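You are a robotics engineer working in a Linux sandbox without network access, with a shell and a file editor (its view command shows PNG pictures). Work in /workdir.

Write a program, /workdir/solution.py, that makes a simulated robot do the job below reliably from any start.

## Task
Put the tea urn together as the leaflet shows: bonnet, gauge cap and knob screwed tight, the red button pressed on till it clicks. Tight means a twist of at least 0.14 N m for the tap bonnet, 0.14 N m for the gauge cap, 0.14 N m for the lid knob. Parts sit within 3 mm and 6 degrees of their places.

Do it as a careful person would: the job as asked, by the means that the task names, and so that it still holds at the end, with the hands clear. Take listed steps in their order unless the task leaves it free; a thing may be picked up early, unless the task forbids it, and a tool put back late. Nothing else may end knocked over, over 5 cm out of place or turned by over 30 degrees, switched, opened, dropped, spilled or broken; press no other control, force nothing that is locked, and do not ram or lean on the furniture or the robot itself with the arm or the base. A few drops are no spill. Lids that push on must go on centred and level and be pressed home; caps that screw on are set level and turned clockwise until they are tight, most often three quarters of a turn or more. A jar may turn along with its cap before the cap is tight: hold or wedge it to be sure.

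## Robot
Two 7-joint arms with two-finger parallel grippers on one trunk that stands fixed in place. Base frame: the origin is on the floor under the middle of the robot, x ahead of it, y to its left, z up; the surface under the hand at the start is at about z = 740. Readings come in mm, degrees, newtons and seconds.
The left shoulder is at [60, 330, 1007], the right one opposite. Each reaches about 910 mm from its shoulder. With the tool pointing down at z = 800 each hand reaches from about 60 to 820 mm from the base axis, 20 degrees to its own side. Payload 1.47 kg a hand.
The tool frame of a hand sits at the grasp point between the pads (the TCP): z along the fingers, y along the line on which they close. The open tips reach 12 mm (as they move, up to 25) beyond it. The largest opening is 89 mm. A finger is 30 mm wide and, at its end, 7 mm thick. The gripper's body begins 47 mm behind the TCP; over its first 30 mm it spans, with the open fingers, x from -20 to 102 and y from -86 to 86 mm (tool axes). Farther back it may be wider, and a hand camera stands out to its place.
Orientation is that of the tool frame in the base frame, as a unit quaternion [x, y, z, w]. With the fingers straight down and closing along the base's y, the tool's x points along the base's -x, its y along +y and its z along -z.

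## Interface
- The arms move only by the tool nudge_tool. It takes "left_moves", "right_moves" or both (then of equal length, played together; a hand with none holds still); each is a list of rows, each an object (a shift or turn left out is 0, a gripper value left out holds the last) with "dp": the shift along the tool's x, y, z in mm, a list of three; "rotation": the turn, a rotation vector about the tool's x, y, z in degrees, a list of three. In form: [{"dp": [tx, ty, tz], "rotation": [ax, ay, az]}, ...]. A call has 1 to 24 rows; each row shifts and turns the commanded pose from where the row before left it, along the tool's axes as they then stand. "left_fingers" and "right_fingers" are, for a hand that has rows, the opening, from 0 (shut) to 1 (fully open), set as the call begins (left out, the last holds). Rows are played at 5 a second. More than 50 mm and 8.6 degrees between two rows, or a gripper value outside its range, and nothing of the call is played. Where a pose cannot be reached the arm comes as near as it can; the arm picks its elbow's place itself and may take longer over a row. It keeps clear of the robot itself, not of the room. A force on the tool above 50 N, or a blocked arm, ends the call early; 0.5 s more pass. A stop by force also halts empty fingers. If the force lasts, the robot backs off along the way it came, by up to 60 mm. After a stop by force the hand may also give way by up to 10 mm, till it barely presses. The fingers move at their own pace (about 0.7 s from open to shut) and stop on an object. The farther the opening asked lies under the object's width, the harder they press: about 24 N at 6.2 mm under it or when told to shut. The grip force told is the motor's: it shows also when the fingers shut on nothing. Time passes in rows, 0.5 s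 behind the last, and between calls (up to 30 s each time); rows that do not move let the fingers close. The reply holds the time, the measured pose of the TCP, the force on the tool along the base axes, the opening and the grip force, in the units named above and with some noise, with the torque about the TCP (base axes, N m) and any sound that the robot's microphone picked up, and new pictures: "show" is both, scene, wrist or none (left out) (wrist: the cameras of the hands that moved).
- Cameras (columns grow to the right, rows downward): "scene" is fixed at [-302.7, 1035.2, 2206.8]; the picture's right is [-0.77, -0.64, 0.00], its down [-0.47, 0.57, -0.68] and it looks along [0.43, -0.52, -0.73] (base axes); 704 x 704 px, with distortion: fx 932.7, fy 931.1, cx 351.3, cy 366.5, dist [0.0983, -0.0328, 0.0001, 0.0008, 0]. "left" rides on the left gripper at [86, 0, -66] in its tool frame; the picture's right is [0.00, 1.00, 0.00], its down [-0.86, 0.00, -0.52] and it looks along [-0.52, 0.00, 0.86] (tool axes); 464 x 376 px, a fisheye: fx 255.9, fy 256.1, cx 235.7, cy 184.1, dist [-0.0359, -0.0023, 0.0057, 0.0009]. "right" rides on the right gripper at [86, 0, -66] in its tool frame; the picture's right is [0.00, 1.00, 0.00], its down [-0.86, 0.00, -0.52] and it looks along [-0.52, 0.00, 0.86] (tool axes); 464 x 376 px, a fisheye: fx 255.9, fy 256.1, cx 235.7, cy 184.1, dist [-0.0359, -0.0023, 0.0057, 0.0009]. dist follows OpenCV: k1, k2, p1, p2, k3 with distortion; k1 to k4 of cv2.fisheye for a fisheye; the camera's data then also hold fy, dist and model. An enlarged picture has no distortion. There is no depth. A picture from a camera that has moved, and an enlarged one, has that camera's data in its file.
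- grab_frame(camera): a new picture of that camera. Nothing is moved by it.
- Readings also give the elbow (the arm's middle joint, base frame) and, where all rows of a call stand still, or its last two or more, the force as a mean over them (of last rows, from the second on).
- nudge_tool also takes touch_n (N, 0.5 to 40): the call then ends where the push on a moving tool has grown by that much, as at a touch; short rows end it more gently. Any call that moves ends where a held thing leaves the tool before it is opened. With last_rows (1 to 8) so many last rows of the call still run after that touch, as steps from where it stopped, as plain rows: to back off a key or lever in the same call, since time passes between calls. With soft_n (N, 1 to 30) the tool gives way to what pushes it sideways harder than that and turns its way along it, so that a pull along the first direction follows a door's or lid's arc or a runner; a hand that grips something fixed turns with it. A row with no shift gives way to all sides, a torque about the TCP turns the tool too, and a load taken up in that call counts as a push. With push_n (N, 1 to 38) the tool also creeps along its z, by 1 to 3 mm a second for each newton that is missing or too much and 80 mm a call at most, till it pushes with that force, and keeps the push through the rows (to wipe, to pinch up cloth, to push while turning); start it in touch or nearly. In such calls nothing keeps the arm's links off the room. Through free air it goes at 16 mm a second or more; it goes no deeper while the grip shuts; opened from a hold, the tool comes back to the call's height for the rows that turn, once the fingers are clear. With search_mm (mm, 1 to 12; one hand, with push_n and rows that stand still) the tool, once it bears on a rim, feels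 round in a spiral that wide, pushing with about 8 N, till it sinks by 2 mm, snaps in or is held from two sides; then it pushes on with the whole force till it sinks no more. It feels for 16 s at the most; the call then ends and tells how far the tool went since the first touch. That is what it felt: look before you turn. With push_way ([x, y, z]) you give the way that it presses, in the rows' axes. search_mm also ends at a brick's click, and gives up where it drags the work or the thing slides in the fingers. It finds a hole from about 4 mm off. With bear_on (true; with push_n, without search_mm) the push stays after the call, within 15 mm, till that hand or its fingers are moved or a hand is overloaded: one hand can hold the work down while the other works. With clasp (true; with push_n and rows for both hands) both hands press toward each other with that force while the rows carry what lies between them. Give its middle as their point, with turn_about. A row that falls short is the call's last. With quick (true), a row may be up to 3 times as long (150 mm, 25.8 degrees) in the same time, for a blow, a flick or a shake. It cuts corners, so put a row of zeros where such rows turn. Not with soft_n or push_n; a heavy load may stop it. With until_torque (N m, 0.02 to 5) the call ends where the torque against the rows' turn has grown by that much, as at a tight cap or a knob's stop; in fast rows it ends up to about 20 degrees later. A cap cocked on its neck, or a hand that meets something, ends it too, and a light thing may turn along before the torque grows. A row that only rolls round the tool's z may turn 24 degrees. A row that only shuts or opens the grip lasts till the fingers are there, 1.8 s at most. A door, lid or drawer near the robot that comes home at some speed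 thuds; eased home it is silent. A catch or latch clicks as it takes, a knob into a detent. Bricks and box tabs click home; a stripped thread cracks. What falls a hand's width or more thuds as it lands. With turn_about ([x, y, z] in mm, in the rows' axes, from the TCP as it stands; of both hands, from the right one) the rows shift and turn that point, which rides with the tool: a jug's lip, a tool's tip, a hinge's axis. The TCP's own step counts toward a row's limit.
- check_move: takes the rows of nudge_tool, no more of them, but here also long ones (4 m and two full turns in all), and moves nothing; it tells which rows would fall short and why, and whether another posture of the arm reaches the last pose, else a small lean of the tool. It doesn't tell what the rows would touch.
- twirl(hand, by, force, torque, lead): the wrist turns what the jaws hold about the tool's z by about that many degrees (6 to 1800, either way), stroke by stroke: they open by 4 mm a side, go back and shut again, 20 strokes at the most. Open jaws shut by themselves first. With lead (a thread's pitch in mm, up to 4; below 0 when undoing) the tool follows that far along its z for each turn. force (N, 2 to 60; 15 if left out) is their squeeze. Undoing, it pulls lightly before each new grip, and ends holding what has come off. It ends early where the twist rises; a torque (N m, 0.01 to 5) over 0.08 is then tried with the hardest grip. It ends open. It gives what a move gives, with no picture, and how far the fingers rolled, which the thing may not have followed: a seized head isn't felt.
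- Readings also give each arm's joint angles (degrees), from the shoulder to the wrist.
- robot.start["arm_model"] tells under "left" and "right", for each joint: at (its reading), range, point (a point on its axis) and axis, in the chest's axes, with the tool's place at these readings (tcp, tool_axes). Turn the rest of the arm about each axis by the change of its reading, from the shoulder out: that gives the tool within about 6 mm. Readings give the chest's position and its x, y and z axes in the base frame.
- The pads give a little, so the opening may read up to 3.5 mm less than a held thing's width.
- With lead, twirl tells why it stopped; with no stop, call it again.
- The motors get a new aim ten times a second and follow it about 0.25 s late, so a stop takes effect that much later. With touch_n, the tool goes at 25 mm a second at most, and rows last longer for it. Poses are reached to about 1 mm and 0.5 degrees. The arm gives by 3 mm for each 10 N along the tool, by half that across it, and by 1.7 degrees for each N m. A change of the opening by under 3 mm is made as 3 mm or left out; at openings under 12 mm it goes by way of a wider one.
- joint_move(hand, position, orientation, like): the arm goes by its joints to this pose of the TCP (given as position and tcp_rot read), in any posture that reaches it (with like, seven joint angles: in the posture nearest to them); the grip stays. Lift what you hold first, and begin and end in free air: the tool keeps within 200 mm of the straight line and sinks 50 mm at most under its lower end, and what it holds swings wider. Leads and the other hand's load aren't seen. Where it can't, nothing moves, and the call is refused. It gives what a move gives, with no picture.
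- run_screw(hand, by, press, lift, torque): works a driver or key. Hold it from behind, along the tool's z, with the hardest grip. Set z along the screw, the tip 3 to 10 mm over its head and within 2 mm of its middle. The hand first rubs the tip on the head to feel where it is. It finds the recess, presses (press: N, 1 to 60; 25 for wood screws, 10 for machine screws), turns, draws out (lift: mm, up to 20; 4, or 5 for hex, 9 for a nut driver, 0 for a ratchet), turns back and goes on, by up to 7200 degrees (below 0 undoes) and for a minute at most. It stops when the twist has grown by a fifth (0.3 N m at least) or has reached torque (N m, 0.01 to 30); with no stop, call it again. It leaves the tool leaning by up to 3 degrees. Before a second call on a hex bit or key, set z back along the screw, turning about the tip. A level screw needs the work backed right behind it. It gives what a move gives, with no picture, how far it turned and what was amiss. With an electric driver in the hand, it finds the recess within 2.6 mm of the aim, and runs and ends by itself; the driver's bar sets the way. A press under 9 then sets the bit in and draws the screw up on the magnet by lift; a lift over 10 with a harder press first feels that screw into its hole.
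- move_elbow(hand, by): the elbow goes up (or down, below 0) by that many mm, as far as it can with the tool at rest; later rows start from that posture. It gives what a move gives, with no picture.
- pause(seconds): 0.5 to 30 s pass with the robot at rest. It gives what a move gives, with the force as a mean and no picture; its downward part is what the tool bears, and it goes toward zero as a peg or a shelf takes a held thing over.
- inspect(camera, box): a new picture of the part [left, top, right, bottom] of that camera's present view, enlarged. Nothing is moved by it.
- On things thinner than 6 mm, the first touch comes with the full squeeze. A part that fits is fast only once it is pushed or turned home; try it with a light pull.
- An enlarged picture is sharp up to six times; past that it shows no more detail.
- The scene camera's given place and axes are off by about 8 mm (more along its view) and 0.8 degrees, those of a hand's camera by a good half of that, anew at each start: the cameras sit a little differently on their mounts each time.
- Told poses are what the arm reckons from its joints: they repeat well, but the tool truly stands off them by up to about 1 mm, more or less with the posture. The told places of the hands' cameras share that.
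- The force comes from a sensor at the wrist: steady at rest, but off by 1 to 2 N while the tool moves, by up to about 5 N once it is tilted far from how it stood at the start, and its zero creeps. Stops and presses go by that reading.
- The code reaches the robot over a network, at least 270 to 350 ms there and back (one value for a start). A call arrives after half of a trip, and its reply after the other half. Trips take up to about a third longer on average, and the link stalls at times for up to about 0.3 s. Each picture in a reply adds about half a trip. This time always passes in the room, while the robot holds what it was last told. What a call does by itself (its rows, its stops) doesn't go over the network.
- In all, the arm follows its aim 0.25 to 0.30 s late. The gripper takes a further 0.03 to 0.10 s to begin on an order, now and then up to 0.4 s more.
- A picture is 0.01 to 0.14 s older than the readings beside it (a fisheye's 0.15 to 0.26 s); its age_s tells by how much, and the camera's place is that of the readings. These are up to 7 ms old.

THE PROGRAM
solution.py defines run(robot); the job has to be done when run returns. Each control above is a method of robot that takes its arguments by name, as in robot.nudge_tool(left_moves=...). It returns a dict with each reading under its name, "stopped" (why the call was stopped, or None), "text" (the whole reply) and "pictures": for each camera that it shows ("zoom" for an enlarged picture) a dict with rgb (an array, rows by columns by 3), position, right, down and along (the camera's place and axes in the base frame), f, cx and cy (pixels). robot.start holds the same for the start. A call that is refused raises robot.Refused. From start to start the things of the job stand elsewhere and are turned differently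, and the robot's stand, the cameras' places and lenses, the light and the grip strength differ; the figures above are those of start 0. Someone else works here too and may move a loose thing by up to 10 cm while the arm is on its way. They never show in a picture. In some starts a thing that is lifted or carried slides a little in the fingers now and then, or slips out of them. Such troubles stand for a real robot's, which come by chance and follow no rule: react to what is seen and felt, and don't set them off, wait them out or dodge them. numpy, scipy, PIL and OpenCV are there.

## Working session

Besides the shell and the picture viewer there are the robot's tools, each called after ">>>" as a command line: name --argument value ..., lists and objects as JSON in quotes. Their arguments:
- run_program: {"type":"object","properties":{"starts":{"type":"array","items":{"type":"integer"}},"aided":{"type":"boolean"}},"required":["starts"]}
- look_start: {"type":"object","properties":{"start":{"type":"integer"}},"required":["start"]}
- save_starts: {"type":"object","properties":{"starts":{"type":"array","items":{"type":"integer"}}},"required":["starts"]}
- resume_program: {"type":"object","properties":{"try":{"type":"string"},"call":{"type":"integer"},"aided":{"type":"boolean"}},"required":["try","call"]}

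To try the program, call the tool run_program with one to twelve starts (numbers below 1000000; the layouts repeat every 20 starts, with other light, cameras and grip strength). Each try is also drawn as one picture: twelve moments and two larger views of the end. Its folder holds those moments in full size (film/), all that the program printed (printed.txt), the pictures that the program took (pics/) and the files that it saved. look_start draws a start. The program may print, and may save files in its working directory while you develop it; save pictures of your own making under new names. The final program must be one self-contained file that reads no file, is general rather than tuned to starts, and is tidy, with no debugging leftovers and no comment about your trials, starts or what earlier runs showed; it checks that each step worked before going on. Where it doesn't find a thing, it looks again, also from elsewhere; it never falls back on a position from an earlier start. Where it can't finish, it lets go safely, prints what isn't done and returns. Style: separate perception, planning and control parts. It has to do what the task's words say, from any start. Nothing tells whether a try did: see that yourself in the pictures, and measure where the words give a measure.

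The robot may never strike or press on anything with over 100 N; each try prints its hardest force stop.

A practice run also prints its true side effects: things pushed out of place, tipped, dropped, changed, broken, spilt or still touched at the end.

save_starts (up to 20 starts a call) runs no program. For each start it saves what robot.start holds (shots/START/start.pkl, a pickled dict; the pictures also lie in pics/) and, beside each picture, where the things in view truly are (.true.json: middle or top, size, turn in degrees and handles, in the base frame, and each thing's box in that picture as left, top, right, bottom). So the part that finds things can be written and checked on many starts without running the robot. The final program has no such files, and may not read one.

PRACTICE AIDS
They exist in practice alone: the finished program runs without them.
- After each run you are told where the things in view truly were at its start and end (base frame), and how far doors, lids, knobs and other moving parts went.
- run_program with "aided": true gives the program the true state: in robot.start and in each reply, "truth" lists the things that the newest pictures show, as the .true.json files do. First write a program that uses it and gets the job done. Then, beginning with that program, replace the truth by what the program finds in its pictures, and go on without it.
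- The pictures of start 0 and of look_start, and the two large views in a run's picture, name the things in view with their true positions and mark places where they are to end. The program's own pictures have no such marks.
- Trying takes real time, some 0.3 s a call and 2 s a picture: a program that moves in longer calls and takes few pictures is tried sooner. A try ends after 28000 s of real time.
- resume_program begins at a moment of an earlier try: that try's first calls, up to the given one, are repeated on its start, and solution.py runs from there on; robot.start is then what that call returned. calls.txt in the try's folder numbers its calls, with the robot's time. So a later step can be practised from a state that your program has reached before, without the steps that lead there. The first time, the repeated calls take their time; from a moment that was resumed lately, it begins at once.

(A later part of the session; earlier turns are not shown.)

>>> run_program --starts '[28,29,30,31,32,33,34,35,36,37,38,39]' --aided true

```text
start 28: the program ran to its end; ended at 1234 s after 527 calls; force stops 4, the hardest at 58 N; side effects: none; picture: runs/022_start28/film.png
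truly, at the start (base frame, mm): drip pan middle [614.0, 453.0, 750.0], turned 1.0 degrees; drip grid middle [412.0, 581.0, 753.0], turned -108.0 degrees; tap plunger middle [268.0, 227.0, 763.0], turned 1.0 degrees; tap spring middle [227.0, 35.0, 746.0], turned -55.0 degrees; gauge tube middle [564.0, -198.0, 822.0], turned -82.0 degrees; pump stem middle [607.0, 48.0, 801.0], turned -16.0 degrees; leaf basket middle [411.0, 263.0, 762.0], turned -84.0 degrees; white filter disc middle [325.0, 430.0, 756.0], turned -143.0 degrees; water spreader middle [504.0, 410.0, 748.0], turned 81.0 degrees; sealing ring middle [302.0, -369.0, 745.0], turned 5.0 degrees; urn lid middle [366.0, -139.0, 759.0], turned -85.0 degrees; tap bonnet middle [487.0, -114.0, 748.0], turned 93.0 degrees; red tap button middle [246.0, -147.0, 747.0], turned 138.0 degrees; gauge cap middle [632.0, -356.0, 754.0], turned -77.0 degrees; lid knob middle [508.0, -341.0, 751.0], turned -108.0 degrees; tea urn middle [410.0, 82.0, 868.0], turned -90.0 degrees
truly, at the end (base frame, mm): drip pan middle [563.0, 410.0, 750.0], turned 26.0 degrees; drip grid middle [412.0, 581.0, 753.0], turned -108.0 degrees; tap plunger middle [268.0, 227.0, 763.0], turned 1.0 degrees; tap spring middle [227.0, 35.0, 746.0], turned -55.0 degrees; gauge tube middle [564.0, -198.0, 822.0], turned -82.0 degrees; pump stem middle [607.0, 48.0, 801.0], turned -16.0 degrees; leaf basket middle [411.0, 263.0, 762.0], turned -84.0 degrees; white filter disc middle [325.0, 430.0, 756.0], turned -143.0 degrees; water spreader middle [477.0, 397.0, 748.0], turned 90.0 degrees; sealing ring middle [302.0, -369.0, 745.0], turned 5.0 degrees; urn lid middle [366.0, -139.0, 759.0], turned -85.0 degrees; tap bonnet middle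 [515.0, -184.0, 757.0], turned 21.0 degrees; red tap button middle [246.0, -147.0, 747.0], turned 138.0 degrees; gauge cap middle [632.0, -356.0, 754.0], turned -77.0 degrees; lid knob middle [508.0, -341.0, 751.0], turned -108.0 degrees; empty tier middle [385.0, -560.0, 765.0], turned -90.0 degrees
bonnet t90 (no hand can take the tap bonne) search (the left hand was stopped: sto) search (the left hand was stopped: sto) search (the left hand was stopped: sto) search (the left hand was stopped: sto) search t90 (no hand can take the tap bonne)

start 29: the program ran to its end; ended at 4157 s after 1607 calls; force stops 0; side effects: none; picture: runs/022_start29/film.png
truly, at the start (base frame, mm): drip pan middle [566.0, 450.0, 750.0], turned -86.0 degrees; drip grid middle [256.0, 266.0, 753.0], turned 160.0 degrees; tap plunger middle [275.0, 176.0, 763.0], turned -60.0 degrees; tap spring middle [518.0, -217.0, 746.0], turned 147.0 degrees; gauge tube middle [581.0, -417.0, 822.0], turned -98.0 degrees; pump stem middle [369.0, 497.0, 801.0], turned -99.0 degrees; leaf basket middle [589.0, 234.0, 762.0], turned -94.0 degrees; white filter disc middle [437.0, 345.0, 756.0], turned 154.0 degrees; water spreader middle [399.0, 176.0, 748.0], turned -94.0 degrees; sealing ring middle [339.0, -479.0, 745.0], turned -10.0 degrees; urn lid middle [365.0, -243.0, 759.0], turned -62.0 degrees; tap bonnet middle [236.0, 117.0, 748.0], turned 74.0 degrees; red tap button middle [643.0, -32.0, 747.0], turned 64.0 degrees; gauge cap middle [630.0, -495.0, 754.0], turned 140.0 degrees; lid knob middle [697.0, -222.0, 751.0], turned -154.0 degrees; tea urn middle [410.0, -18.0, 868.0], turned -90.0 degrees
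truly, at the end (base frame, mm): drip pan middle [580.0, 464.0, 750.0], turned -90.0 degrees; drip grid middle [256.0, 266.0, 753.0], turned 160.0 degrees; tap plunger middle [275.0, 176.0, 763.0], turned -60.0 degrees; tap spring middle [518.0, -217.0, 746.0], turned 147.0 degrees; gauge tube middle [598.0, -419.0, 839.0], turned -112.0 degrees; pump stem middle [369.0, 497.0, 801.0], turned -99.0 degrees; leaf basket middle [589.0, 234.0, 762.0], turned -94.0 degrees; white filter disc middle [437.0, 345.0, 756.0], turned 154.0 degrees; water spreader middle [399.0, 176.0, 748.0], turned -94.0 degrees; sealing ring middle [339.0, -479.0, 745.0], turned -10.0 degrees; urn lid middle [365.0, -243.0, 759.0], turned -62.0 degrees; tap bonnet middle [236.0, 117.0, 748.0], turned 74.0 degrees; red tap button middle [643.0, -32.0, 747.0], turned 64.0 degrees; gauge cap middle [630.0, -495.0, 754.0], turned 140.0 degrees; lid knob middle [697.0, -222.0, 751.0], turned -154.0 degrees; empty tier middle [385.0, -660.0, 765.0], turned -90.0 degrees
pan t179 t90 t0; tube unseen t106 (no hand can take the gauge tub) search t107 (no hand can take the gauge tub) search t108 (no hand can take the gauge tub) search t72 (no hand can take the gauge tub) search t108 (no hand can take the gauge tub) search t3 (the fingers don't hold the gau)

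start 30: the program ran to its end; ended at 1505 s after 648 calls; force stops 0; side effects: none; picture: runs/022_start30/film.png
truly, at the start (base frame, mm): drip pan middle [532.0, 567.0, 750.0], turned 132.0 degrees; drip grid middle [389.0, 539.0, 753.0], turned 89.0 degrees; tap plunger middle [359.0, 458.0, 763.0], turned -97.0 degrees; tap spring middle [636.0, 74.0, 746.0], turned 123.0 degrees; gauge tube middle [648.0, -274.0, 822.0], turned -95.0 degrees; pump stem middle [612.0, 426.0, 801.0], turned -84.0 degrees; leaf basket middle [573.0, 284.0, 762.0], turned 7.0 degrees; white filter disc middle [265.0, 358.0, 756.0], turned 156.0 degrees; water spreader middle [410.0, 314.0, 748.0], turned -89.0 degrees; sealing ring middle [345.0, -372.0, 745.0], turned -88.0 degrees; urn lid middle [377.0, -142.0, 759.0], turned -80.0 degrees; tap bonnet middle [232.0, 113.0, 748.0], turned 138.0 degrees; red tap button middle [514.0, -271.0, 747.0], turned -27.0 degrees; gauge cap middle [670.0, -143.0, 754.0], turned 170.0 degrees; lid knob middle [703.0, -347.0, 751.0], turned -149.0 degrees; tea urn middle [410.0, 82.0, 868.0], turned -90.0 degrees
truly, at the end (base frame, mm): drip pan middle [532.0, 567.0, 750.0], turned 132.0 degrees; drip grid middle [389.0, 539.0, 753.0], turned 89.0 degrees; tap plunger middle [359.0, 458.0, 763.0], turned -97.0 degrees; tap spring middle [636.0, 74.0, 746.0], turned 123.0 degrees; gauge tube middle [469.0, -98.0, 746.0], turned 9.0 degrees; pump stem middle [612.0, 426.0, 801.0], turned -84.0 degrees; leaf basket middle [573.0, 284.0, 762.0], turned 7.0 degrees; white filter disc middle [265.0, 358.0, 756.0], turned 156.0 degrees; water spreader middle [410.0, 314.0, 748.0], turned -89.0 degrees; sealing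 ring middle [345.0, -372.0, 745.0], turned -88.0 degrees; urn lid middle [377.0, -142.0, 759.0], turned -80.0 degrees; tap bonnet middle [232.0, 113.0, 748.0], turned 138.0 degrees; red tap button middle [514.0, -271.0, 747.0], turned -27.0 degrees; gauge cap middle [670.0, -143.0, 754.0], turned 170.0 degrees; lid knob middle [703.0, -347.0, 751.0], turned -149.0 degrees; empty tier middle [385.0, -560.0, 765.0], turned -90.0 degrees
tube t90 t90 (the fingers don't hold the gau) search t90 (the gauge tube meets something) t91 (the gauge tube meets something) t91 (the gauge tube meets something) t91 (the gauge tube meets something)

start 31: the program ran to its end; ended at 1087 s after 453 calls; force stops 0; side effects: none; picture: runs/022_start31/film.png
truly, at the start (base frame, mm): drip pan middle [650.0, 348.0, 750.0], turned 56.0 degrees; drip grid middle [495.0, 234.0, 753.0], turned -164.0 degrees; tap plunger middle [638.0, -132.0, 763.0], turned -17.0 degrees; tap spring middle [524.0, -494.0, 746.0], turned 39.0 degrees; gauge tube middle [608.0, -481.0, 822.0], turned -91.0 degrees; pump stem middle [507.0, 413.0, 801.0], turned 178.0 degrees; leaf basket middle [633.0, 186.0, 762.0], turned -163.0 degrees; white filter disc middle [323.0, 307.0, 756.0], turned 176.0 degrees; water spreader middle [458.0, 119.0, 748.0], turned -90.0 degrees; sealing ring middle [378.0, -516.0, 745.0], turned 45.0 degrees; urn lid middle [481.0, -279.0, 759.0], turned -95.0 degrees; tap bonnet middle [359.0, -239.0, 748.0], turned -173.0 degrees; red tap button middle [662.0, -328.0, 747.0], turned 44.0 degrees; gauge cap middle [655.0, -219.0, 754.0], turned 87.0 degrees; lid knob middle [741.0, -403.0, 751.0], turned -42.0 degrees; tea urn middle [460.0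, -68.0, 868.0], turned -90.0 degrees
truly, at the end (base frame, mm): drip pan middle [581.0, 414.0, 750.0], turned 47.0 degrees; drip grid middle [487.0, 279.0, 753.0], turned -2.0 degrees; tap plunger middle [301.0, 140.0, 763.0], turned 3.0 degrees; tap spring middle [524.0, -494.0, 746.0], turned 39.0 degrees; gauge tube middle [608.0, -481.0, 822.0], turned -91.0 degrees; pump stem middle [507.0, 413.0, 801.0], turned 178.0 degrees; leaf basket middle [633.0, 186.0, 762.0], turned -163.0 degrees; white filter disc middle [323.0, 307.0, 756.0], turned 176.0 degrees; water spreader middle [458.0, 119.0, 748.0], turned -90.0 degrees; sealing ring middle [378.0, -516.0, 745.0], turned 45.0 degrees; urn lid middle [481.0, -279.0, 759.0], turned -95.0 degrees; tap bonnet middle [359.0, -239.0, 748.0], turned -173.0 degrees; red tap button middle [662.0, -328.0, 747.0], turned 44.0 degrees; gauge cap middle [655.0, -219.0, 754.0], turned 87.0 degrees; lid knob middle [741.0, -403.0, 751.0], turned -42.0 degrees; empty tier middle [435.0, -710.0, 765.0], turned -90.0 degrees
plunger t98 t97 t0; pan t0; grid t180 t90 t0

start 32: the program ran to its end; ended at 1881 s after 684 calls; force stops 0; side effects: none; picture: runs/022_start32/film.png
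truly, at the start (base frame, mm): drip pan middle [499.0, 388.0, 750.0], turned 40.0 degrees; drip grid middle [272.0, 305.0, 753.0], turned 175.0 degrees; tap plunger middle [241.0, 170.0, 763.0], turned 6.0 degrees; tap spring middle [288.0, -269.0, 746.0], turned -138.0 degrees; gauge tube middle [585.0, -374.0, 822.0], turned -90.0 degrees; pump stem middle [299.0, 455.0, 801.0], turned -70.0 degrees; leaf basket middle [557.0, 153.0, 762.0], turned -109.0 degrees; white filter disc middle [378.0, 298.0, 756.0], turned -85.0 degrees; water spreader middle [337.0, 137.0, 748.0], turned -92.0 degrees; sealing ring middle [341.0, -548.0, 745.0], turned 1.0 degrees; urn lid middle [437.0, -280.0, 759.0], turned -78.0 degrees; tap bonnet middle [245.0, -218.0, 748.0], turned -70.0 degrees; red tap button middle [440.0, -416.0, 747.0], turned -67.0 degrees; gauge cap middle [652.0, -200.0, 754.0], turned 44.0 degrees; lid knob middle [611.0, -498.0, 751.0], turned 164.0 degrees; tea urn middle [410.0, -68.0, 868.0], turned -90.0 degrees
truly, at the end (base frame, mm): drip pan middle [568.0, 279.0, 750.0], turned 64.0 degrees; drip grid middle [200.0, 133.0, 744.0], turned 107.0 degrees; tap plunger middle [260.0, 70.0, 747.0], turned -113.0 degrees; tap spring middle [288.0, -269.0, 746.0], turned -138.0 degrees; gauge tube middle [460.0, -161.0, 933.0], turned -84.0 degrees; pump stem middle [299.0, 455.0, 801.0], turned -70.0 degrees; leaf basket middle [557.0, 153.0, 762.0], turned -109.0 degrees; white filter disc middle [378.0, 298.0, 756.0], turned -85.0 degrees; water spreader middle [337.0, 137.0, 748.0], turned -92.0 degrees; sealing ring middle [341.0, -548.0, 745.0], turned 1.0 degrees; urn lid middle [437.0, -280.0, 759.0], turned -78.0 degrees; tap bonnet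 middle [216.0, -192.0, 748.0], turned 156.0 degrees; red tap button middle [440.0, -416.0, 747.0], turned -67.0 degrees; gauge cap middle [652.0, -200.0, 754.0], turned 44.0 degrees; lid knob middle [613.0, -506.0, 751.0], turned 156.0 degrees; empty tier middle [385.0, -710.0, 765.0], turned -90.0 degrees
bonnet FAIL the left hand can't reach its ; pan t0; tube t5 fitted; knob t0; grid unseen FAIL the drip grid is not to be see

start 33: the program ran to its end; ended at 1649 s after 665 calls; force stops 0; side effects: urn stem on the floor; picture: runs/022_start33/film.png
truly, at the start (base frame, mm): drip pan middle [660.0, 401.0, 750.0], turned -40.0 degrees; drip grid middle [371.0, 119.0, 753.0], turned 12.0 degrees; tap plunger middle [470.0, 74.0, 763.0], turned -118.0 degrees; tap spring middle [652.0, -431.0, 746.0], turned 168.0 degrees; gauge tube middle [718.0, -504.0, 822.0], turned -58.0 degrees; pump stem middle [373.0, 236.0, 801.0], turned 165.0 degrees; leaf basket middle [655.0, 206.0, 762.0], turned -86.0 degrees; white filter disc middle [414.0, 343.0, 756.0], turned -180.0 degrees; water spreader middle [515.0, 160.0, 748.0], turned 92.0 degrees; sealing ring middle [396.0, -531.0, 745.0], turned 90.0 degrees; urn lid middle [498.0, -272.0, 759.0], turned -88.0 degrees; tap bonnet middle [749.0, -19.0, 748.0], turned -66.0 degrees; red tap button middle [692.0, -399.0, 747.0], turned 137.0 degrees; gauge cap middle [627.0, -215.0, 754.0], turned 123.0 degrees; lid knob middle [451.0, -405.0, 751.0], turned 52.0 degrees; tea urn middle [510.0, -68.0, 868.0], turned -90.0 degrees
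truly, at the end (base frame, mm): drip pan middle [600.0, 399.0, 750.0], turned 180.0 degrees; drip grid middle [339.0, 119.0, 753.0], turned -122.0 degrees; tap plunger middle [400.0, 30.0, 751.0], turned -173.0 degrees; tap spring middle [652.0, -431.0, 746.0], turned 168.0 degrees; gauge tube middle [718.0, -504.0, 822.0], turned -58.0 degrees; pump stem middle [105.0, 245.0, 15.0], turned 46.0 degrees; leaf basket middle [656.0, 204.0, 762.0], turned -87.0 degrees; white filter disc middle [414.0, 343.0, 756.0], turned -180.0 degrees; water spreader middle [515.0, 160.0, 748.0], turned 92.0 degrees; sealing ring middle [396.0, -531.0, 745.0], turned 90.0 degrees; urn lid middle [498.0, -272.0, 759.0], turned -88.0 degrees; tap bonnet middle [749.0, -19.0, 748.0], turned -66.0 degrees; red tap button middle [692.0, -399.0, 747.0], turned 137.0 degrees; gauge cap middle [627.0, -215.0, 754.0], turned 123.0 degrees; lid knob middle [451.0, -405.0, 751.0], turned 52.0 degrees; empty tier middle [485.0, -710.0, 765.0], turned -90.0 degrees
grid t142 t141 t0; pan t179 t91 t0; stem FAIL floor; plunger t83 (no hand can take the tap plung) search t83 (no hand can take the tap plung) search t83 (no hand can take the tap plung) search t83 (no hand can take the tap plung) search t83 (no hand can take the tap plung) search t83 (no hand can take the tap plung)

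start 34: the simulator could not run this start; take another

start 35: the simulator could not run this start; take another

start 36: the program ran to its end; ended at 1828 s after 815 calls; force stops 0; side effects: none; picture: runs/022_start36/film.png
truly, at the start (base frame, mm): drip pan middle [510.0, 355.0, 750.0], turned -58.0 degrees; drip grid middle [404.0, 505.0, 753.0], turned -1.0 degrees; tap plunger middle [230.0, 47.0, 763.0], turned 156.0 degrees; tap spring middle [620.0, -57.0, 746.0], turned 89.0 degrees; gauge tube middle [586.0, -442.0, 822.0], turned -92.0 degrees; pump stem middle [493.0, 461.0, 801.0], turned -50.0 degrees; leaf basket middle [479.0, 213.0, 762.0], turned -116.0 degrees; white filter disc middle [362.0, 378.0, 756.0], turned -60.0 degrees; water spreader middle [318.0, 217.0, 748.0], turned 160.0 degrees; sealing ring middle [425.0, -424.0, 745.0], turned -88.0 degrees; urn lid middle [450.0, -229.0, 759.0], turned -83.0 degrees; tap bonnet middle [305.0, -277.0, 748.0], turned -96.0 degrees; red tap button middle [253.0, -248.0, 747.0], turned 140.0 degrees; gauge cap middle [698.0, -244.0, 754.0], turned -52.0 degrees; lid knob middle [639.0, -176.0, 751.0], turned -76.0 degrees; tea urn middle [410.0, -18.0, 868.0], turned -90.0 degrees
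truly, at the end (base frame, mm): drip pan middle [510.0, 355.0, 750.0], turned -58.0 degrees; drip grid middle [404.0, 505.0, 753.0], turned -1.0 degrees; tap plunger middle [230.0, 47.0, 763.0], turned 156.0 degrees; tap spring middle [620.0, -57.0, 746.0], turned 89.0 degrees; gauge tube middle [605.0, -321.0, 746.0], turned -30.0 degrees; pump stem middle [491.0, 461.0, 801.0], turned -60.0 degrees; leaf basket middle [479.0, 213.0, 762.0], turned -116.0 degrees; white filter disc middle [362.0, 378.0, 756.0], turned -60.0 degrees; water spreader middle [318.0, 217.0, 748.0], turned 160.0 degrees; sealing ring middle [425.0, -424.0, 745.0], turned -88.0 degrees; urn lid middle [450.0, -229.0, 759.0], turned -83.0 degrees; tap bonnet middle [305.0, -277.0, 748.0], turned -96.0 degrees; red tap button middle [253.0, -248.0, 747.0], turned 140.0 degrees; gauge cap middle [698.0, -244.0, 754.0], turned -52.0 degrees; lid knob middle [639.0, -176.0, 751.0], turned -76.0 degrees; empty tier middle [385.0, -660.0, 765.0], turned -90.0 degrees
stem t0; tube t105 t90 (the gauge tube meets something) t90 (the gauge tube meets something) t90 (the gauge tube meets something) t90 (the gauge tube meets something) t90 (the gauge tube meets something)

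start 37: the program ran to its end; ended at 1044 s after 476 calls; force stops 0; side effects: none; picture: runs/022_start37/film.png
truly, at the start (base frame, mm): drip pan middle [559.0, 476.0, 750.0], turned 131.0 degrees; drip grid middle [379.0, 452.0, 753.0], turned 129.0 degrees; tap plunger middle [271.0, -210.0, 763.0], turned 33.0 degrees; tap spring middle [632.0, 12.0, 746.0], turned -29.0 degrees; gauge tube middle [625.0, -402.0, 822.0], turned -61.0 degrees; pump stem middle [571.0, 347.0, 801.0], turned -116.0 degrees; leaf basket middle [560.0, 199.0, 762.0], turned -126.0 degrees; white filter disc middle [356.0, 319.0, 756.0], turned -134.0 degrees; water spreader middle [394.0, 173.0, 748.0], turned -95.0 degrees; sealing ring middle [374.0, -437.0, 745.0], turned 88.0 degrees; urn lid middle [413.0, -248.0, 759.0], turned -85.0 degrees; tap bonnet middle [229.0, 143.0, 748.0], turned 104.0 degrees; red tap button middle [488.0, -446.0, 747.0], turned -94.0 degrees; gauge cap middle [661.0, -73.0, 754.0], turned 56.0 degrees; lid knob middle [634.0, -267.0, 751.0], turned -37.0 degrees; tea urn middle [410.0, -18.0, 868.0], turned -90.0 degrees
truly, at the end (base frame, mm): drip pan middle [559.0, 476.0, 750.0], turned 131.0 degrees; drip grid middle [379.0, 452.0, 753.0], turned 129.0 degrees; tap plunger middle [271.0, -210.0, 763.0], turned 33.0 degrees; tap spring middle [632.0, 12.0, 746.0], turned -29.0 degrees; gauge tube middle [548.0, -469.0, 746.0], turned 140.0 degrees; pump stem middle [571.0, 347.0, 801.0], turned -116.0 degrees; leaf basket middle [560.0, 199.0, 762.0], turned -126.0 degrees; white filter disc middle [356.0, 319.0, 756.0], turned -134.0 degrees; water spreader middle [394.0, 173.0, 748.0], turned -95.0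 degrees; sealing ring middle [374.0, -437.0, 745.0], turned 88.0 degrees; urn lid middle [413.0, -248.0, 759.0], turned -85.0 degrees; tap bonnet middle [229.0, 143.0, 748.0], turned 104.0 degrees; red tap button middle [488.0, -446.0, 747.0], turned -93.0 degrees; gauge cap middle [661.0, -73.0, 754.0], turned 56.0 degrees; lid knob middle [634.0, -267.0, 751.0], turned -37.0 degrees; empty tier middle [385.0, -660.0, 765.0], turned -90.0 degrees
tube t89 (no hand can take the gauge tub) search t89 (no hand can take the gauge tub) search t90 (the gauge tube meets something) t90 (no hand can take the gauge tub) search t89 (no hand can take the gauge tub) search t90 (no hand can take the gauge tub)

start 38: the program ran to its end; ended at 1912 s after 684 calls; force stops 0; side effects: none; picture: runs/022_start38/film.png
truly, at the start (base frame, mm): drip pan middle [584.0, 567.0, 750.0], turned -9.0 degrees; drip grid middle [271.0, 249.0, 753.0], turned 62.0 degrees; tap plunger middle [219.0, 146.0, 763.0], turned -21.0 degrees; tap spring middle [532.0, -180.0, 746.0], turned 147.0 degrees; gauge tube middle [564.0, -317.0, 822.0], turned -59.0 degrees; pump stem middle [457.0, 409.0, 801.0], turned -4.0 degrees; leaf basket middle [544.0, 289.0, 762.0], turned -77.0 degrees; white filter disc middle [282.0, 441.0, 756.0], turned -66.0 degrees; water spreader middle [385.0, 288.0, 748.0], turned -88.0 degrees; sealing ring middle [340.0, -347.0, 745.0], turned -114.0 degrees; urn lid middle [383.0, -128.0, 759.0], turned -90.0 degrees; tap bonnet middle [225.0, -5.0, 748.0], turned -64.0 degrees; red tap button middle [503.0, -238.0, 747.0], turned -155.0 degrees; gauge cap middle [614.0, 45.0, 754.0], turned -166.0 degrees; lid knob middle [246.0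, -86.0, 751.0], turned -72.0 degrees; tea urn middle [410.0, 82.0, 868.0], turned -90.0 degrees
truly, at the end (base frame, mm): drip pan middle [553.0, 602.0, 750.0], turned -1.0 degrees; drip grid middle [385.0, 187.0, 759.0], turned 62.0 degrees; tap plunger middle [219.0, 146.0, 763.0], turned -21.0 degrees; tap spring middle [483.0, -145.0, 746.0], turned -104.0 degrees; gauge tube middle [460.0, -11.0, 933.0], turned -5.0 degrees; pump stem middle [457.0, 409.0, 801.0], turned -4.0 degrees; leaf basket middle [544.0, 289.0, 762.0], turned -77.0 degrees; white filter disc middle [282.0, 441.0, 756.0], turned -66.0 degrees; water spreader middle [385.0, 288.0, 748.0], turned -88.0 degrees; sealing ring middle [340.0, -347.0, 745.0], turned -114.0 degrees; urn lid middle [383.0, -128.0, 759.0], turned -90.0 degrees; red tap button middle [490.0, -320.0, 747.0], turned -139.0 degrees; gauge cap middle [614.0, 45.0, 754.0], turned -166.0 degrees; lid knob middle [246.0, -86.0, 751.0], turned -72.0 degrees; empty tier middle [385.0, -560.0, 765.0], turned -90.0 degrees; green chutney pot middle [483.0, -465.0, 753.0], turned -90.0 degrees
tube t0 fitted; bonnet FAIL floor; spring t0; pan FAIL the fingers don't hold the dri; button t0; grid t141 (no hand can take the drip grid) search t141 (no hand can take the drip grid) search t141 (no hand can take the drip grid) search t141 (no hand can take the drip grid) search t141 (no hand can take the drip grid) search t141 (no hand can take the drip grid)

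start 39: the program ran to its end; ended at 1360 s after 596 calls; force stops 0; side effects: none; picture: runs/022_start39/film.png
truly, at the start (base frame, mm): drip pan middle [555.0, 506.0, 750.0], turned 83.0 degrees; drip grid middle [420.0, 503.0, 753.0], turned 114.0 degrees; tap plunger middle [238.0, -16.0, 763.0], turned 169.0 degrees; tap spring middle [583.0, 106.0, 746.0], turned -1.0 degrees; gauge tube middle [543.0, -387.0, 822.0], turned -119.0 degrees; pump stem middle [536.0, 385.0, 801.0], turned -97.0 degrees; leaf basket middle [548.0, 224.0, 762.0], turned 115.0 degrees; white filter disc middle [315.0, 341.0, 756.0], turned 164.0 degrees; water spreader middle [331.0, 202.0, 748.0], turned -96.0 degrees; sealing ring middle [281.0, -446.0, 745.0], turned 110.0 degrees; urn lid middle [461.0, -230.0, 759.0], turned -86.0 degrees; tap bonnet middle [238.0, 39.0, 748.0], turned 39.0 degrees; red tap button middle [665.0, -353.0, 747.0], turned -83.0 degrees; gauge cap middle [584.0, -216.0, 754.0], turned -61.0 degrees; lid knob middle [643.0, -24.0, 751.0], turned -84.0 degrees; tea urn middle [410.0, -18.0, 868.0], turned -90.0 degrees
truly, at the end (base frame, mm): drip pan middle [555.0, 506.0, 750.0], turned 83.0 degrees; drip grid middle [420.0, 503.0, 753.0], turned 114.0 degrees; tap plunger middle [266.0, 29.0, 747.0], turned 158.0 degrees; gauge tube middle [543.0, -387.0, 822.0], turned -119.0 degrees; pump stem middle [480.0, 381.0, 801.0], turned 134.0 degrees; leaf basket middle [548.0, 224.0, 762.0], turned 115.0 degrees; white filter disc middle [315.0, 340.0, 756.0], turned 164.0 degrees; water spreader middle [331.0, 202.0, 748.0], turned -96.0 degrees; sealing ring middle [281.0, -446.0, 745.0], turned 110.0 degrees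; urn lid middle [461.0, -230.0, 759.0], turned -86.0 degrees; tap bonnet middle [238.0, 39.0, 748.0], turned 39.0 degrees; red tap button middle [725.0, -477.0, 751.0], turned -164.0 degrees; gauge cap middle [584.0, -216.0, 754.0], turned -61.0 degrees; lid knob middle [643.0, -24.0, 751.0], turned -84.0 degrees; empty tier middle [385.0, -660.0, 765.0], turned -90.0 degrees; green chutney pot middle [483.0, -565.0, 753.0], turned -90.0 degrees
stem t97 t101 t0; button FAIL the right hand can't reach its; plunger t97 (no hand can take the tap plung) search t97 (no hand can take the tap plung) search t97 (no hand can take the tap plung) search t97 (no hand can take the tap plung) search t97 (no hand can take the tap plung) search t97 (no hand can take the tap plung)
```

```bash
cd /workdir
for s in 28 32 39 38; do echo "== $s"; grep -E "DROPPED|RESULT|TROUBLE|^plan|found|Error|Trouble:|Impasse:|search " runs/022_start$s/log.txt | cut -c1-200 | tr -s ' ' | uniq | head -42; done
```

```text
== 28
plan tap bonnet right pitch 10 -> 10 yaw -165 -> -10 risk 3 cost 16 tilt 0 final
DROPPED tap bonnet h 130 [515.0, -184.0, 757.0] tilt 90 age 0
search tap bonnet [array([ 518.5, -188.5, 740. ])] [array([ 515.5, -193. , 740. ]), array([ 212.5, -758.5, 740. ])]
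 found tap bonnet [ 516.24 -185.87 757.18] tilt 88 low 0.5 sup 0.65
 found tap bonnet [ 516.34 -184.12 757.68] tilt 90 low 1.2 sup 0.97
TROUBLE tap bonnet no hand can take the tap bonnet where it is
search tap bonnet [] [array([ 515.5, -193. , 740. ]), array([866.5, 203. , 740. ])]
 found tap bonnet [ 509.46 -187.97 756.26] tilt 88 low -0.5 sup 0.66
TROUBLE tap bonnet the left hand was stopped: stopped in row 1 (left hand): the force on the tool passed its limit at 50 N (the readings are from after the stop); the commanded pose is now the measure
search tap bonnet [] [array([600.63, 465.39, 740. ]), array([451.09, 385.44, 740. ]), array([814.71, 217.11, 740. ]), array([ 514.75, -191.5 , 740. ])]
 found tap bonnet [617.13 450.72 755.56] tilt 90 low -1.0 sup 0.51
 found tap bonnet [449.6 392.94 755.75] tilt 92 low -1.0 sup 0.38
TROUBLE tap bonnet the left hand was stopped: stopped in row 5 (left hand): the force on the tool passed its limit at 50 N (the readings are from after the stop); the commanded pose is now the measure
search tap bonnet [] [array([606.26, 483.26, 740. ]), array([451.52, 384.56, 740. ]), array([815.72, 218.25, 740. ]), array([ 515.5 , -192.25, 740. ]), array([845.5, 155. , 740. ]), array([ 211.7
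TROUBLE tap bonnet the left hand was stopped: stopped in row 5 (left hand): the force on the tool passed its limit at 50 N (the readings are from after the stop); the commanded pose is now the measure
search tap bonnet [] [array([606.28, 484.01, 740. ]), array([451.78, 385.25, 740. ]), array([815.59, 219.49, 740. ]), array([ 516.25, -193. , 740. ]), array([850. , 163.25, 740. ])]
 found tap bonnet [602.16 491.51 757.2 ] tilt 94 low 0.2 sup 0.45
 found tap bonnet [458.88 397.18 757.2 ] tilt 91 low 0.6 sup 0.39
TROUBLE tap bonnet the left hand was stopped: stopped in row 5 (left hand): the force on the tool passed its limit at 58 N (the readings are from after the stop); the commanded pose is now the measure
search tap bonnet [array([ 517., -181., 740.])] [array([629.93, 507.58, 740. ]), array([450.9 , 384.05, 740. ]), array([579.25, 413.75, 740. ]), array([816.51, 222.63, 740. ]), array([ 515.43, -1
 found tap bonnet [624.66 514.46 758.14] tilt 96 low 0.9 sup 0.44
 found tap bonnet [ 515.64 -183.97 757.79] tilt 90 low 1.3 sup 0.95
TROUBLE tap bonnet no hand can take the tap bonnet where it is
RESULT tap bonnet t90 (no hand can take the tap bonne) search (the left hand was stopped: sto) search (the left hand was stopped: sto) search (the left hand was stopped: sto) search (the left hand was
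== 32
plan tap bonnet right pitch 10 -> 10 yaw -180 -> -10 risk 8 cost 22 tilt 0 final
DROPPED tap bonnet h 130 [242.0, -236.0, 748.0] tilt 0 age 0
 found tap bonnet [ 242.5 -235.86 748.15] tilt 0 low 0.0 sup 0.92
plan tap bonnet right pitch 18 -> 18 yaw 180 -> -25 risk 6 cost 24 tilt 0 final
DROPPED tap bonnet h 219 [216.0, -192.0, 748.0] tilt 180 age 0
search tap bonnet [array([ 218.5, -193. , 740. ])] [array([ 211.67, -191.03, 740. ])]
<run_path>.Trouble: the left hand can't reach its pose
RESULT tap bonnet FAIL the left hand can't reach its 
plan drip pan left pitch 32 -> 32 yaw 132 -> -0 risk 4 cost 24 tilt 0 final
DROPPED drip pan h 130 [534.0, 316.0, 750.0] tilt 0 age 0
 found drip pan [533.77 316.01 750.52] tilt 0 low 0.5 sup 0.99
plan drip pan left pitch 12 -> 12 yaw -178 -> 30 risk 3 cost 14 tilt 0 ('to', array([560., 360., 740.]), 0)
DROPPED drip pan h 220 [568.0, 279.0, 750.0] tilt 0 age 0
 found drip pan [567.79 278.58 750.2 ] tilt 0 low 0.2 sup 1.00
RESULT drip pan t0
plan gauge tube right pitch 0 -> 0 yaw -180 -> -160 risk 2 cost 4 tilt 0 final
DROPPED gauge tube h 130 [585.0, -374.0, 822.0] tilt 0 age 0
 found gauge tube [ 585.71 -374.01 823.13] tilt 0 low 5.6 sup 0.97
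plan gauge tube right pitch 0 -> 0 yaw 180 -> -160 risk 2 cost 4 tilt 0 final
DROPPED gauge tube h 220 [588.0, -369.0, 823.0] tilt 5 age 0
 found gauge tube [ 588.74 -369.4 823.03] tilt 5 low 5.3 sup 0.94
plan gauge tube right pitch 5 -> 0 yaw 180 -> -160 risk 2 cost 4 tilt 5 final
RESULT gauge tube t5 fitted
plan lid knob right pitch 0 -> 0 yaw 165 -> -140 risk 2 cost 4 tilt 0 final
DROPPED lid knob h 129 [578.0, -549.0, 751.0] tilt 0 age 0
 found lid knob [ 578.11 -549.5 752.24] tilt 0 low 1.2 sup 0.97
plan lid knob right pitch 0 -> 0 yaw 105 -> -140 risk 7 cost 9 tilt 0 final
DROPPED lid knob h 220 [613.0, -506.0, 751.0] tilt 0 age 0
 found lid knob [ 613.68 -505.66 751.77] tilt 0 low 0.8 sup 0.94
RESULT lid knob t0
plan drip grid left pitch 28 -> 28 yaw 84 -> -0 risk 10 cost 27 tilt 0 final
DROPPED drip grid h 130 [200.0, 133.0, 744.0] tilt 162 age 0
 found drip grid [196.83 131.3 751.86] tilt 176 low -3.2 sup 0.55
search drip grid [] [array([212.5 , 139.25, 740. ]), array([260.2, 67.4, 740. ]), array([573.55, 290.44, 740. ]), array([ 198.25, -181.75, 740. ]), array([ 208. , -174.25, 740. ]), array([ 585
 found drip grid [197.76 133.85 755.11] tilt 0 low 1.6 sup 0.59
 found drip grid [232.83 74.19 753.6 ] tilt 0 low 0.1 sup 0.44
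 found drip grid [566.42 277.53 753.23] tilt 179 low -0.5 sup 0.60
search drip grid [] [array([213.25, 140. , 740. ]), array([258.86, 71.11, 740. ]), array([ 600.25, -727. , 740. ]), array([591.48, 296.03, 740. ]), array([ 436.7 , -744.91, 740. ]), array([ 
 found drip grid [197.7 133.68 751.92] tilt 176 low -3.7 sup 0.61
 found drip grid [229.13 77.01 752.24] tilt 0 low -1.3 sup 0.49
 found drip grid [ 550.59 -733.8 753.47] tilt 0 low -0.0 sup 0.54
search drip grid [] [array([258.61, 66.53, 740. ]), array([214., 137., 740.]), array([591.41, 294.96, 740. ]), array([ 200.68, -189.21, 740. ]), array([ 589.39, -718.62, 740. ]), array([ 436.57
== 39
plan pump stem left pitch 0 -> 0 yaw -180 -> 140 risk 2 cost 4 tilt 0 final
DROPPED pump stem h 130 [536.0, 385.0, 801.0] tilt 0 age 0
 found pump stem [536. 384.71 801.6 ] tilt 0 low 0.6 sup 0.98
plan pump stem left pitch 0 -> 0 yaw -180 -> 140 risk 2 cost 4 tilt 0 final
DROPPED pump stem h 219 [390.0, 366.0, 756.0] tilt 98 age 0
search pump stem [] [array([408. , 370.08, 740. ])]
 found pump stem [389.28 365.71 754.48] tilt 97 low -3.1 sup 0.92
plan pump stem left pitch 28 -> 25 yaw -175 -> -180 risk 12 cost 20 tilt 97 ('to', array([540.07, 380. , 765.49]), 100)
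 found pump stem [480.73 381.63 753.47] tilt 101 low -1.6 sup 0.88
plan pump stem left pitch 36 -> 65 yaw -179 -> 60 risk 7 cost 26 tilt 101 ('to', array([480., 380., 740.]), 0)
 found pump stem [480.4 380.75 801.47] tilt 0 low 0.5 sup 0.99
RESULT pump stem t97 t101 t0
plan red tap button right pitch 10 -> 10 yaw -180 -> -10 risk 2 cost 10 tilt 0 final
DROPPED red tap button h 295 [725.0, -477.0, 751.0] tilt 90 age 0
<run_path>.Trouble: the right hand can't reach its pose
RESULT red tap button FAIL the right hand can't reach its
plan tap plunger right pitch 10 -> 10 yaw -45 -> -25 risk 5 cost 13 tilt 0 final
DROPPED tap plunger h 130 [266.0, 29.0, 747.0] tilt 97 age 0
 found tap plunger [266.2 29.17 746.76] tilt 97 low -0.1 sup 0.99
TROUBLE tap plunger no hand can take the tap plunger where it is
search tap plunger [] [array([259.75, 23.75, 740. ]), array([ 727.75, -481.75, 740. ]), array([481. , 350.75, 740. ])]
 found tap plunger [266.08 28.95 747.23] tilt 97 low 0.2 sup 0.98
TROUBLE tap plunger no hand can take the tap plunger where it is
search tap plunger [] [array([259.75, 23.75, 740. ]), array([ 727.75, -481.75, 740. ]), array([481.1 , 349.26, 740. ])]
 found tap plunger [266.21 28.97 747.27] tilt 97 low 0.3 sup 1.00
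TROUBLE tap plunger no hand can take the tap plunger where it is
search tap plunger [] [array([259.75, 22.25, 740. ]), array([ 727.75, -481.75, 740. ]), array([481.75, 350.75, 740. ])]
 found tap plunger [266.23 28.91 747.17] tilt 97 low 0.2 sup 1.00
TROUBLE tap plunger no hand can take the tap plunger where it is
search tap plunger [] [array([259.75, 23.75, 740. ]), array([ 728.5 , -481.75, 740. ]), array([477.25, 350. , 740. ])]
 found tap plunger [266.12 28.99 746.98] tilt 97 low -0.0 sup 0.99
TROUBLE tap plunger no hand can take the tap plunger where it is
search tap plunger [] [array([259.75, 23. , 740. ]), array([ 727.75, -481.75, 740. ]), array([481.94, 349.38, 740. ])]
 found tap plunger [266.24 28.96 747.24] tilt 97 low 0.3 sup 1.00
TROUBLE tap plunger no hand can take the tap plunger where it is
RESULT tap plunger t97 (no hand can take the tap plung) search t97 (no hand can take the tap plung) search t97 (no hand can take the tap plung) search t97 (no hand can take the tap plung) search t97 (
== 38
plan gauge tube right pitch 0 -> 0 yaw -180 -> -140 risk 2 cost 4 tilt 0 final
DROPPED gauge tube h 131 [564.0, -317.0, 822.0] tilt 0 age 0
 found gauge tube [ 563.91 -318.15 822.3 ] tilt 0 low 4.8 sup 0.97
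plan gauge tube right pitch 0 -> 0 yaw 180 -> -140 risk 2 cost 4 tilt 0 final
DROPPED gauge tube h 219 [564.0, -317.0, 822.0] tilt 0 age 0
 found gauge tube [ 563.69 -317.98 822.17] tilt 0 low 4.7 sup 0.95
plan gauge tube right pitch 0 -> 0 yaw 180 -> -140 risk 2 cost 4 tilt 0 final
RESULT gauge tube t0 fitted
plan tap bonnet right pitch 10 -> 10 yaw -105 -> -10 risk 3 cost 16 tilt 0 final
DROPPED tap bonnet h 130 [168.0, -125.0, 54.0] tilt 0 age 0
<run_path>.Impasse: floor
RESULT tap bonnet FAIL floor
plan tap spring right pitch 10 -> 10 yaw -135 -> -25 risk 3 cost 12 tilt 0 final
DROPPED tap spring h 130 [483.0, -146.0, 746.0] tilt 0 age 0
 found tap spring [ 483.52 -146.64 746.93] tilt 0 low 1.0 sup 0.88
plan tap spring right pitch 18 -> 18 yaw 180 -> -25 risk 6 cost 17 tilt 0 final
DROPPED tap spring h 220 [483.0, -145.0, 746.0] tilt 0 age 0
 found tap spring [ 483.11 -146.1 746.75] tilt 0 low 0.8 sup 0.86
RESULT tap spring t0
plan drip pan left pitch 32 -> 32 yaw 78 -> 0 risk 11 cost 74 tilt 0 final
<run_path>.Trouble: the fingers don't hold the drip pan: they stand at 0.0 mm
RESULT drip pan FAIL the fingers don't hold the dri
plan red tap button right pitch 10 -> 10 yaw -165 -> -10 risk 2 cost 10 tilt 0 final
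DROPPED red tap button h 131 [503.0, -239.0, 747.0] tilt 0 age 0
 found red tap button [ 503.85 -239.58 746.84] tilt 0 low -0.2 sup 0.98
plan red tap button right pitch 10 -> 10 yaw -165 -> -10 risk 2 cost 10 tilt 0 final
DROPPED red tap button h 220 [490.0, -320.0, 747.0] tilt 0 age 0
 found red tap button [ 489.75 -320.43 746.43] tilt 0 low -0.6 sup 0.99
RESULT red tap button t0
plan drip grid left pitch 0 -> 0 yaw 150 -> 0 risk 7 cost 13 tilt 0 ('to', array([ 620., -100., 740.]), 0)
DROPPED drip grid h 131 [385.0, 187.0, 759.0] tilt 141 age 0
search drip grid [array([551.5, 603.5, 740. ])] [array([554.5 , 604.25, 740. ]), array([387.25, 206. , 740. ]), array([ 490. , -321.25, 740. ]), array([ 484.37, -146.04, 740. ])]
 found drip grid [554.09 601.93 752.05] tilt 175 low -4.3 sup 0.56
 found drip grid [554.59 605.59 752.56] tilt 177 low -1.6 sup 0.57
 found drip grid [385.55 187.09 759.18] tilt 141 low 0.4 sup 0.95
TROUBLE drip grid no hand can take the drip grid where it is
search drip grid [] [array([555.25, 604.25, 740. ]), array([385.75, 206. , 740. ]), array([ 490. , -321.25, 740. ]), array([ 484.75, -145.75, 740. ])]
 found drip grid [556.57 600.55 756.53] tilt 176 low 1.7 sup 0.58
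 found drip grid [385.81 187.27 759.31] tilt 141 low 0.4 sup 0.95
TROUBLE drip grid no hand can take the drip grid where it is
search drip grid [] [array([554.5 , 604.25, 740. ]), array([385.75, 206.75, 740. ]), array([ 490. , -321.25, 740. ]), array([ 484.75, -145.75, 740. ])]
 found drip grid [555.35 600.44 756.27] tilt 179 low 1.9 sup 0.60
```

```bash
cd /workdir && grep -n "TROUBLE" runs/022_start28/log.txt | head -3; n=$(grep -n "TROUBLE tap bonnet the left hand" runs/022_start28/log.txt | head -1 | cut -d: -f1); sed -n "$((n-42)),$((n))p" runs/022_start28/log.txt | grep -v lying | cut -c1-190 | tr -s ' '; echo; for s in 32 39; do n=$(grep -n "^Traceback" runs/022_start$s/log.txt | head -1 | cut -d: -f1); sed -n "$((n-9)),$((n-1))p" runs/022_start$s/log.txt | cut -c1-330 | tr -s ' '; echo; done
```

```text
205:TROUBLE tap bonnet no hand can take the tap bonnet where it is
291:TROUBLE tap bonnet the left hand was stopped: stopped in row 1 (left hand): the force on the tool passed its limit at 50 N (the readings are from after the stop); the commanded pose is now the measured one
469:TROUBLE tap bonnet the left hand was stopped: stopped in row 5 (left hand): the force on the tool passed its limit at 50 N (the readings are from after the stop); the commanded pose is now the measured one
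#204 grab_frame left 
spot tap bonnet 0.19 [ 512.5 -179.5]
=== state 204 surveyed cpu 85
search tap bonnet [] [array([ 515.5, -193. , 740. ]), array([866.5, 203. , 740. ])]
#205 445s joint l 0 p [ 290. 520.1 1110.2] yaw 89.8 f [ 0.2 0. -0.3] m [-0.01 0.02 -0.01] gap 88.8 0.1 
#206 448s joint r 0 p [ 515.4 -194.3 1047.1] yaw -29.9 f [-0.2 0. -0.1] m [-0.01 -0.01 0. ] gap 88.4 0.1 
#207 451s nudge r 5 {'right_fingers': 1.0} p [ 515.4 -194.4 843.4] yaw -29.9 f [-0.2 -0.3 -0.1] m [ 0.04 -0.02 -0.01] gap 88.4 0.0 
#208 452s pause r 0 {'seconds': 0.5} p [ 515.2 -194.4 843.4] yaw -30.0 f [-0.1 0. -0.1] m [ 0. -0.01 0. ] gap 88.4 0.1 
#209 inspect right 
#210 456s nudge r 5 p [ 515.9 -193.1 1046.1] yaw -30.0 f [-0.1 -0.1 0. ] m [0.02 0.01 0. ] gap 88.4 0.1 
#211 460s joint r 0 p [ 515.9 -193.3 1046. ] yaw -179.9 f [ 0. -0.2 -0.1] m [0.01 0.02 0.01] gap 88.4 0.1 
#212 462s nudge r 5 {'right_fingers': 1.0} p [ 515.5 -192.9 843.6] yaw -179.9 f [-0.1 0.1 0.4] m [-0.01 -0.01 0. ] gap 88.4 0.0 
#213 464s pause r 0 {'seconds': 0.5} p [ 515.7 -192.7 842.6] yaw -179.9 f [ 0. -0.2 -0.1] m [0.03 0.02 0. ] gap 88.4 0.1 
#214 inspect right 
#215 467s nudge r 5 p [ 515.6 -192.9 1046.6] yaw -179.9 f [ 0. -0.3 0.3] m [0.05 0.03 0. ] gap 88.4 0.0 
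#216 470s joint r 0 p [ 493.9 -230.4 1052. ] yaw 60.0 f [ 0. -0.2 -0.1] m [0.03 0.01 0.01] gap 88.4 0.1 
#217 472s nudge r 5 {'right_fingers': 1.0} p [ 493.7 -231.4 834. ] yaw 60.2 f [ 0. -0.5 0.2] m [ 0.05 0. -0.01] gap 88.4 0.0 
#218 474s pause r 0 {'seconds': 0.5} p [ 493.3 -231.3 833.7] yaw 60.1 f [ 0. -0.3 0. ] m [0.03 0.02 0.01] gap 88.4 0.0 
#219 inspect right 
 found tap bonnet [ 509.46 -187.97 756.26] tilt 88 low -0.5 sup 0.66
 TRUTH examined tap bonnet [515.0, -184.0, 757.0] z [733.0, 781.0] tilt 90 yaw 21.0 age 0
#220 488s nudge r 5 p [ 493.4 -230.6 1052. ] yaw 60.0 f [ 0.3 -0.3 0.3] m [0.03 0.05 0.02] gap 88.4 0.0 
#221 494s joint r 0 p [ 290.6 -519.8 1108.9] yaw -89.8 f [ 0.1 -0.1 0.3] m [0.02 0.03 0. ] gap 88.4 0.1 
#222 497s joint l 0 p [ 573.3 469.3 1139.5] yaw 60.8 f [-0.2 -0.4 -0.3] m [ 0.06 -0.05 0. ] gap 88.8 0.0 
#223 500s joint l 0 p [ 772.9 175.7 1052.4] yaw 30.3 f [ 0. -0.4 0. ] m [ 0.04 -0.03 0. ] gap 88.8 0.1 
#224 502s nudge l 1 {'left_fingers': 1.0} p [ 788.3 171. 1025.3] yaw 30.2 f [ 0. -0.4 -0.5] m [ 0.06 -0.04 0.02] gap 88.8 0.0 
#225 503s nudge l 1 {'left_fingers': 1.0} p [ 802.9 167.6 1004.1] yaw 30.4 f [ 0.1 -0.5 1.8] m [0.02 0.08 0.04] gap 88.8 0.5 
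#226 505s nudge l 1 {'left_fingers': 1.0} p [802.6 167.6 993.2] yaw 29.5 f [ 0.1 -0.7 -0.3] m [ 0.1 -0.01 0.04] gap 88.8 0.1 
#227 506s nudge l 1 {'left_fingers': 1.0} p [802.9 167. 996.7] yaw 30.2 f [ 0.3 -0.2 -1. ] m [ 0.03 -0.02 0.02] gap 88.8 0.1 
#228 508s nudge l 1 {'left_fingers': 1.0} p [802.2 167.5 973.8] yaw 30.2 f [-1.4 0.2 3.6] m [0.17 0.07 0.1 ] gap 89.8 1.2 
#229 509s nudge l 1 {'left_fingers': 1.0} p [816.3 169.6 943.8] yaw 30.2 f [-1.7 -1.3 2.6] m [ 0.19 -0.02 0.1 ] gap 89.8 1.0 
#230 510s nudge l 1 {'left_fingers': 1.0} p [816.6 169.9 925.1] yaw 30.5 f [-6.1 0.2 10.5] m [0.48 0.08 0.28] gap 89.8 0.3 
#231 512s nudge l 1 {'left_fingers': 1.0} p [817.7 172.3 919.9] yaw 29.9 f [-7.6 0.8 14.5] m [0.54 0.03 0.3 ] gap 88.4 0.0 
#232 513s nudge l 1 {'left_fingers': 1.0} p [816.8 166.2 894. ] yaw 29.8 f [-10. -2.7 16.1] m [ 0.45 -0.16 0.2 ] gap 82.5 0.1 
#233 514s nudge l 1 {'left_fingers': 1.0} p [817.9 161.1 888.5] yaw 30.3 f [-8.8 -3.5 13.9] m [ 0.3 -0.15 0.2 ] gap 82.5 0.1 STOP in row 1 (left hand): the force on the tool passed its lim
 TEXT ['stops so far: 1, the hardest at 50 N']
 TRUTH examined tap bonnet [515.0, -184.0, 757.0] z [733.0, 781.0] tilt 90 yaw 21.0 age 0
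TROUBLE tap bonnet the left hand was stopped: stopped in row 1 (left hand): the force on the tool passed its limit at 50 N (the readings are from after the stop); the commanded pose is now t

spot tap bonnet 0.46 [ 218.5 -193. ]
=== state 154 surveyed cpu 70
search tap bonnet [array([ 218.5, -193. , 740. ])] [array([ 211.67, -191.03, 740. ])]
#155 345s joint l 0 p [ 497.6 146.6 1066.6] yaw 134.8 f [ 0.9 0.5 -0.9] m [-0.08 0.14 -0.01] gap 88.8 0.0 
#156 348s joint l 0 p [ 212.1 -190.7 1046.4] yaw 0.1 f [-0.1 0.1 -0.8] m [-0.04 0.03 0. ] gap 88.8 0.0 
#157 351s nudge l 5 {'left_fingers': 1.0} p [ 211.3 -190.8 1010. ] yaw 0.1 f [ 0.8 0.6 -0.7] m [-0.09 0.12 -0.01] gap 88.8 0.0 
#158 352s nudge l 4 {'left_fingers': 1.0} p [ 211.5 -190.8 1008.8] yaw 0.1 f [ 0.9 0.5 -0.8] m [-0.07 0.13 -0.01] gap 88.8 0.1 
#159 353s nudge l 4 {'left_fingers': 1.0} p [ 211.5 -190.8 1008.9] yaw 0.1 f [ 0.8 0.6 -0.8] m [-0.09 0.12 -0.01] gap 88.8 0.1 
 TRUTH examined tap bonnet [216.0, -192.0, 748.0] z [740.0, 756.0] tilt 180 yaw 156.0 age 0

#255 573s nudge r 1 {'right_fingers': 1.0} p [ 713. -477.8 1020.6] yaw -90.2 f [-0.1 -0.3 1.7] m [ 0.05 0. -0.03] gap 88.8 0.3 
#256 574s nudge r 1 {'right_fingers': 1.0} p [ 713.2 -477.9 1013.9] yaw -89.7 f [0. 0. 0.3] m [0. 0.01 0.01] gap 88.8 0.0 
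#257 575s nudge r 1 {'right_fingers': 1.0} p [ 713.4 -476.5 1017.1] yaw -90.2 f [0.1 0. 0. ] m [ 0.02 0.02 -0.01] gap 88.8 0.1 
#258 577s nudge r 1 {'right_fingers': 1.0} p [ 712.5 -478.8 989.4] yaw -90.4 f [-0.2 -0.5 0.8] m [ 0.05 -0.03 -0.01] gap 88.8 0.1 
#259 579s nudge r 1 {'right_fingers': 1.0} p [ 727.6 -480.3 959.4] yaw -90.2 f [ 0. -0.1 0. ] m [ 0.02 0.01 -0.01] gap 88.8 0.0 
#260 581s nudge r 1 {'right_fingers': 1.0} p [ 728.1 -480.6 933. ] yaw -90.2 f [ 0.2 -0.2 0.9] m [ 0.04 0.04 -0.01] gap 88.8 0.1 
#261 582s nudge r 1 {'right_fingers': 1.0} p [ 726.9 -481. 925.7] yaw -90.2 f [0.2 0.1 0.2] m [0. 0.03 0. ] gap 88.8 0.0 
#262 584s nudge r 1 {'right_fingers': 1.0} p [ 727.1 -481.4 926.4] yaw -89.7 f [0.1 0. 0. ] m [ 0.01 0.01 -0.02] gap 88.8 0.0 
 TRUTH examined red tap button [725.0, -477.0, 751.0] z [735.0, 766.0] tilt 90 yaw -164.0 age 0
```

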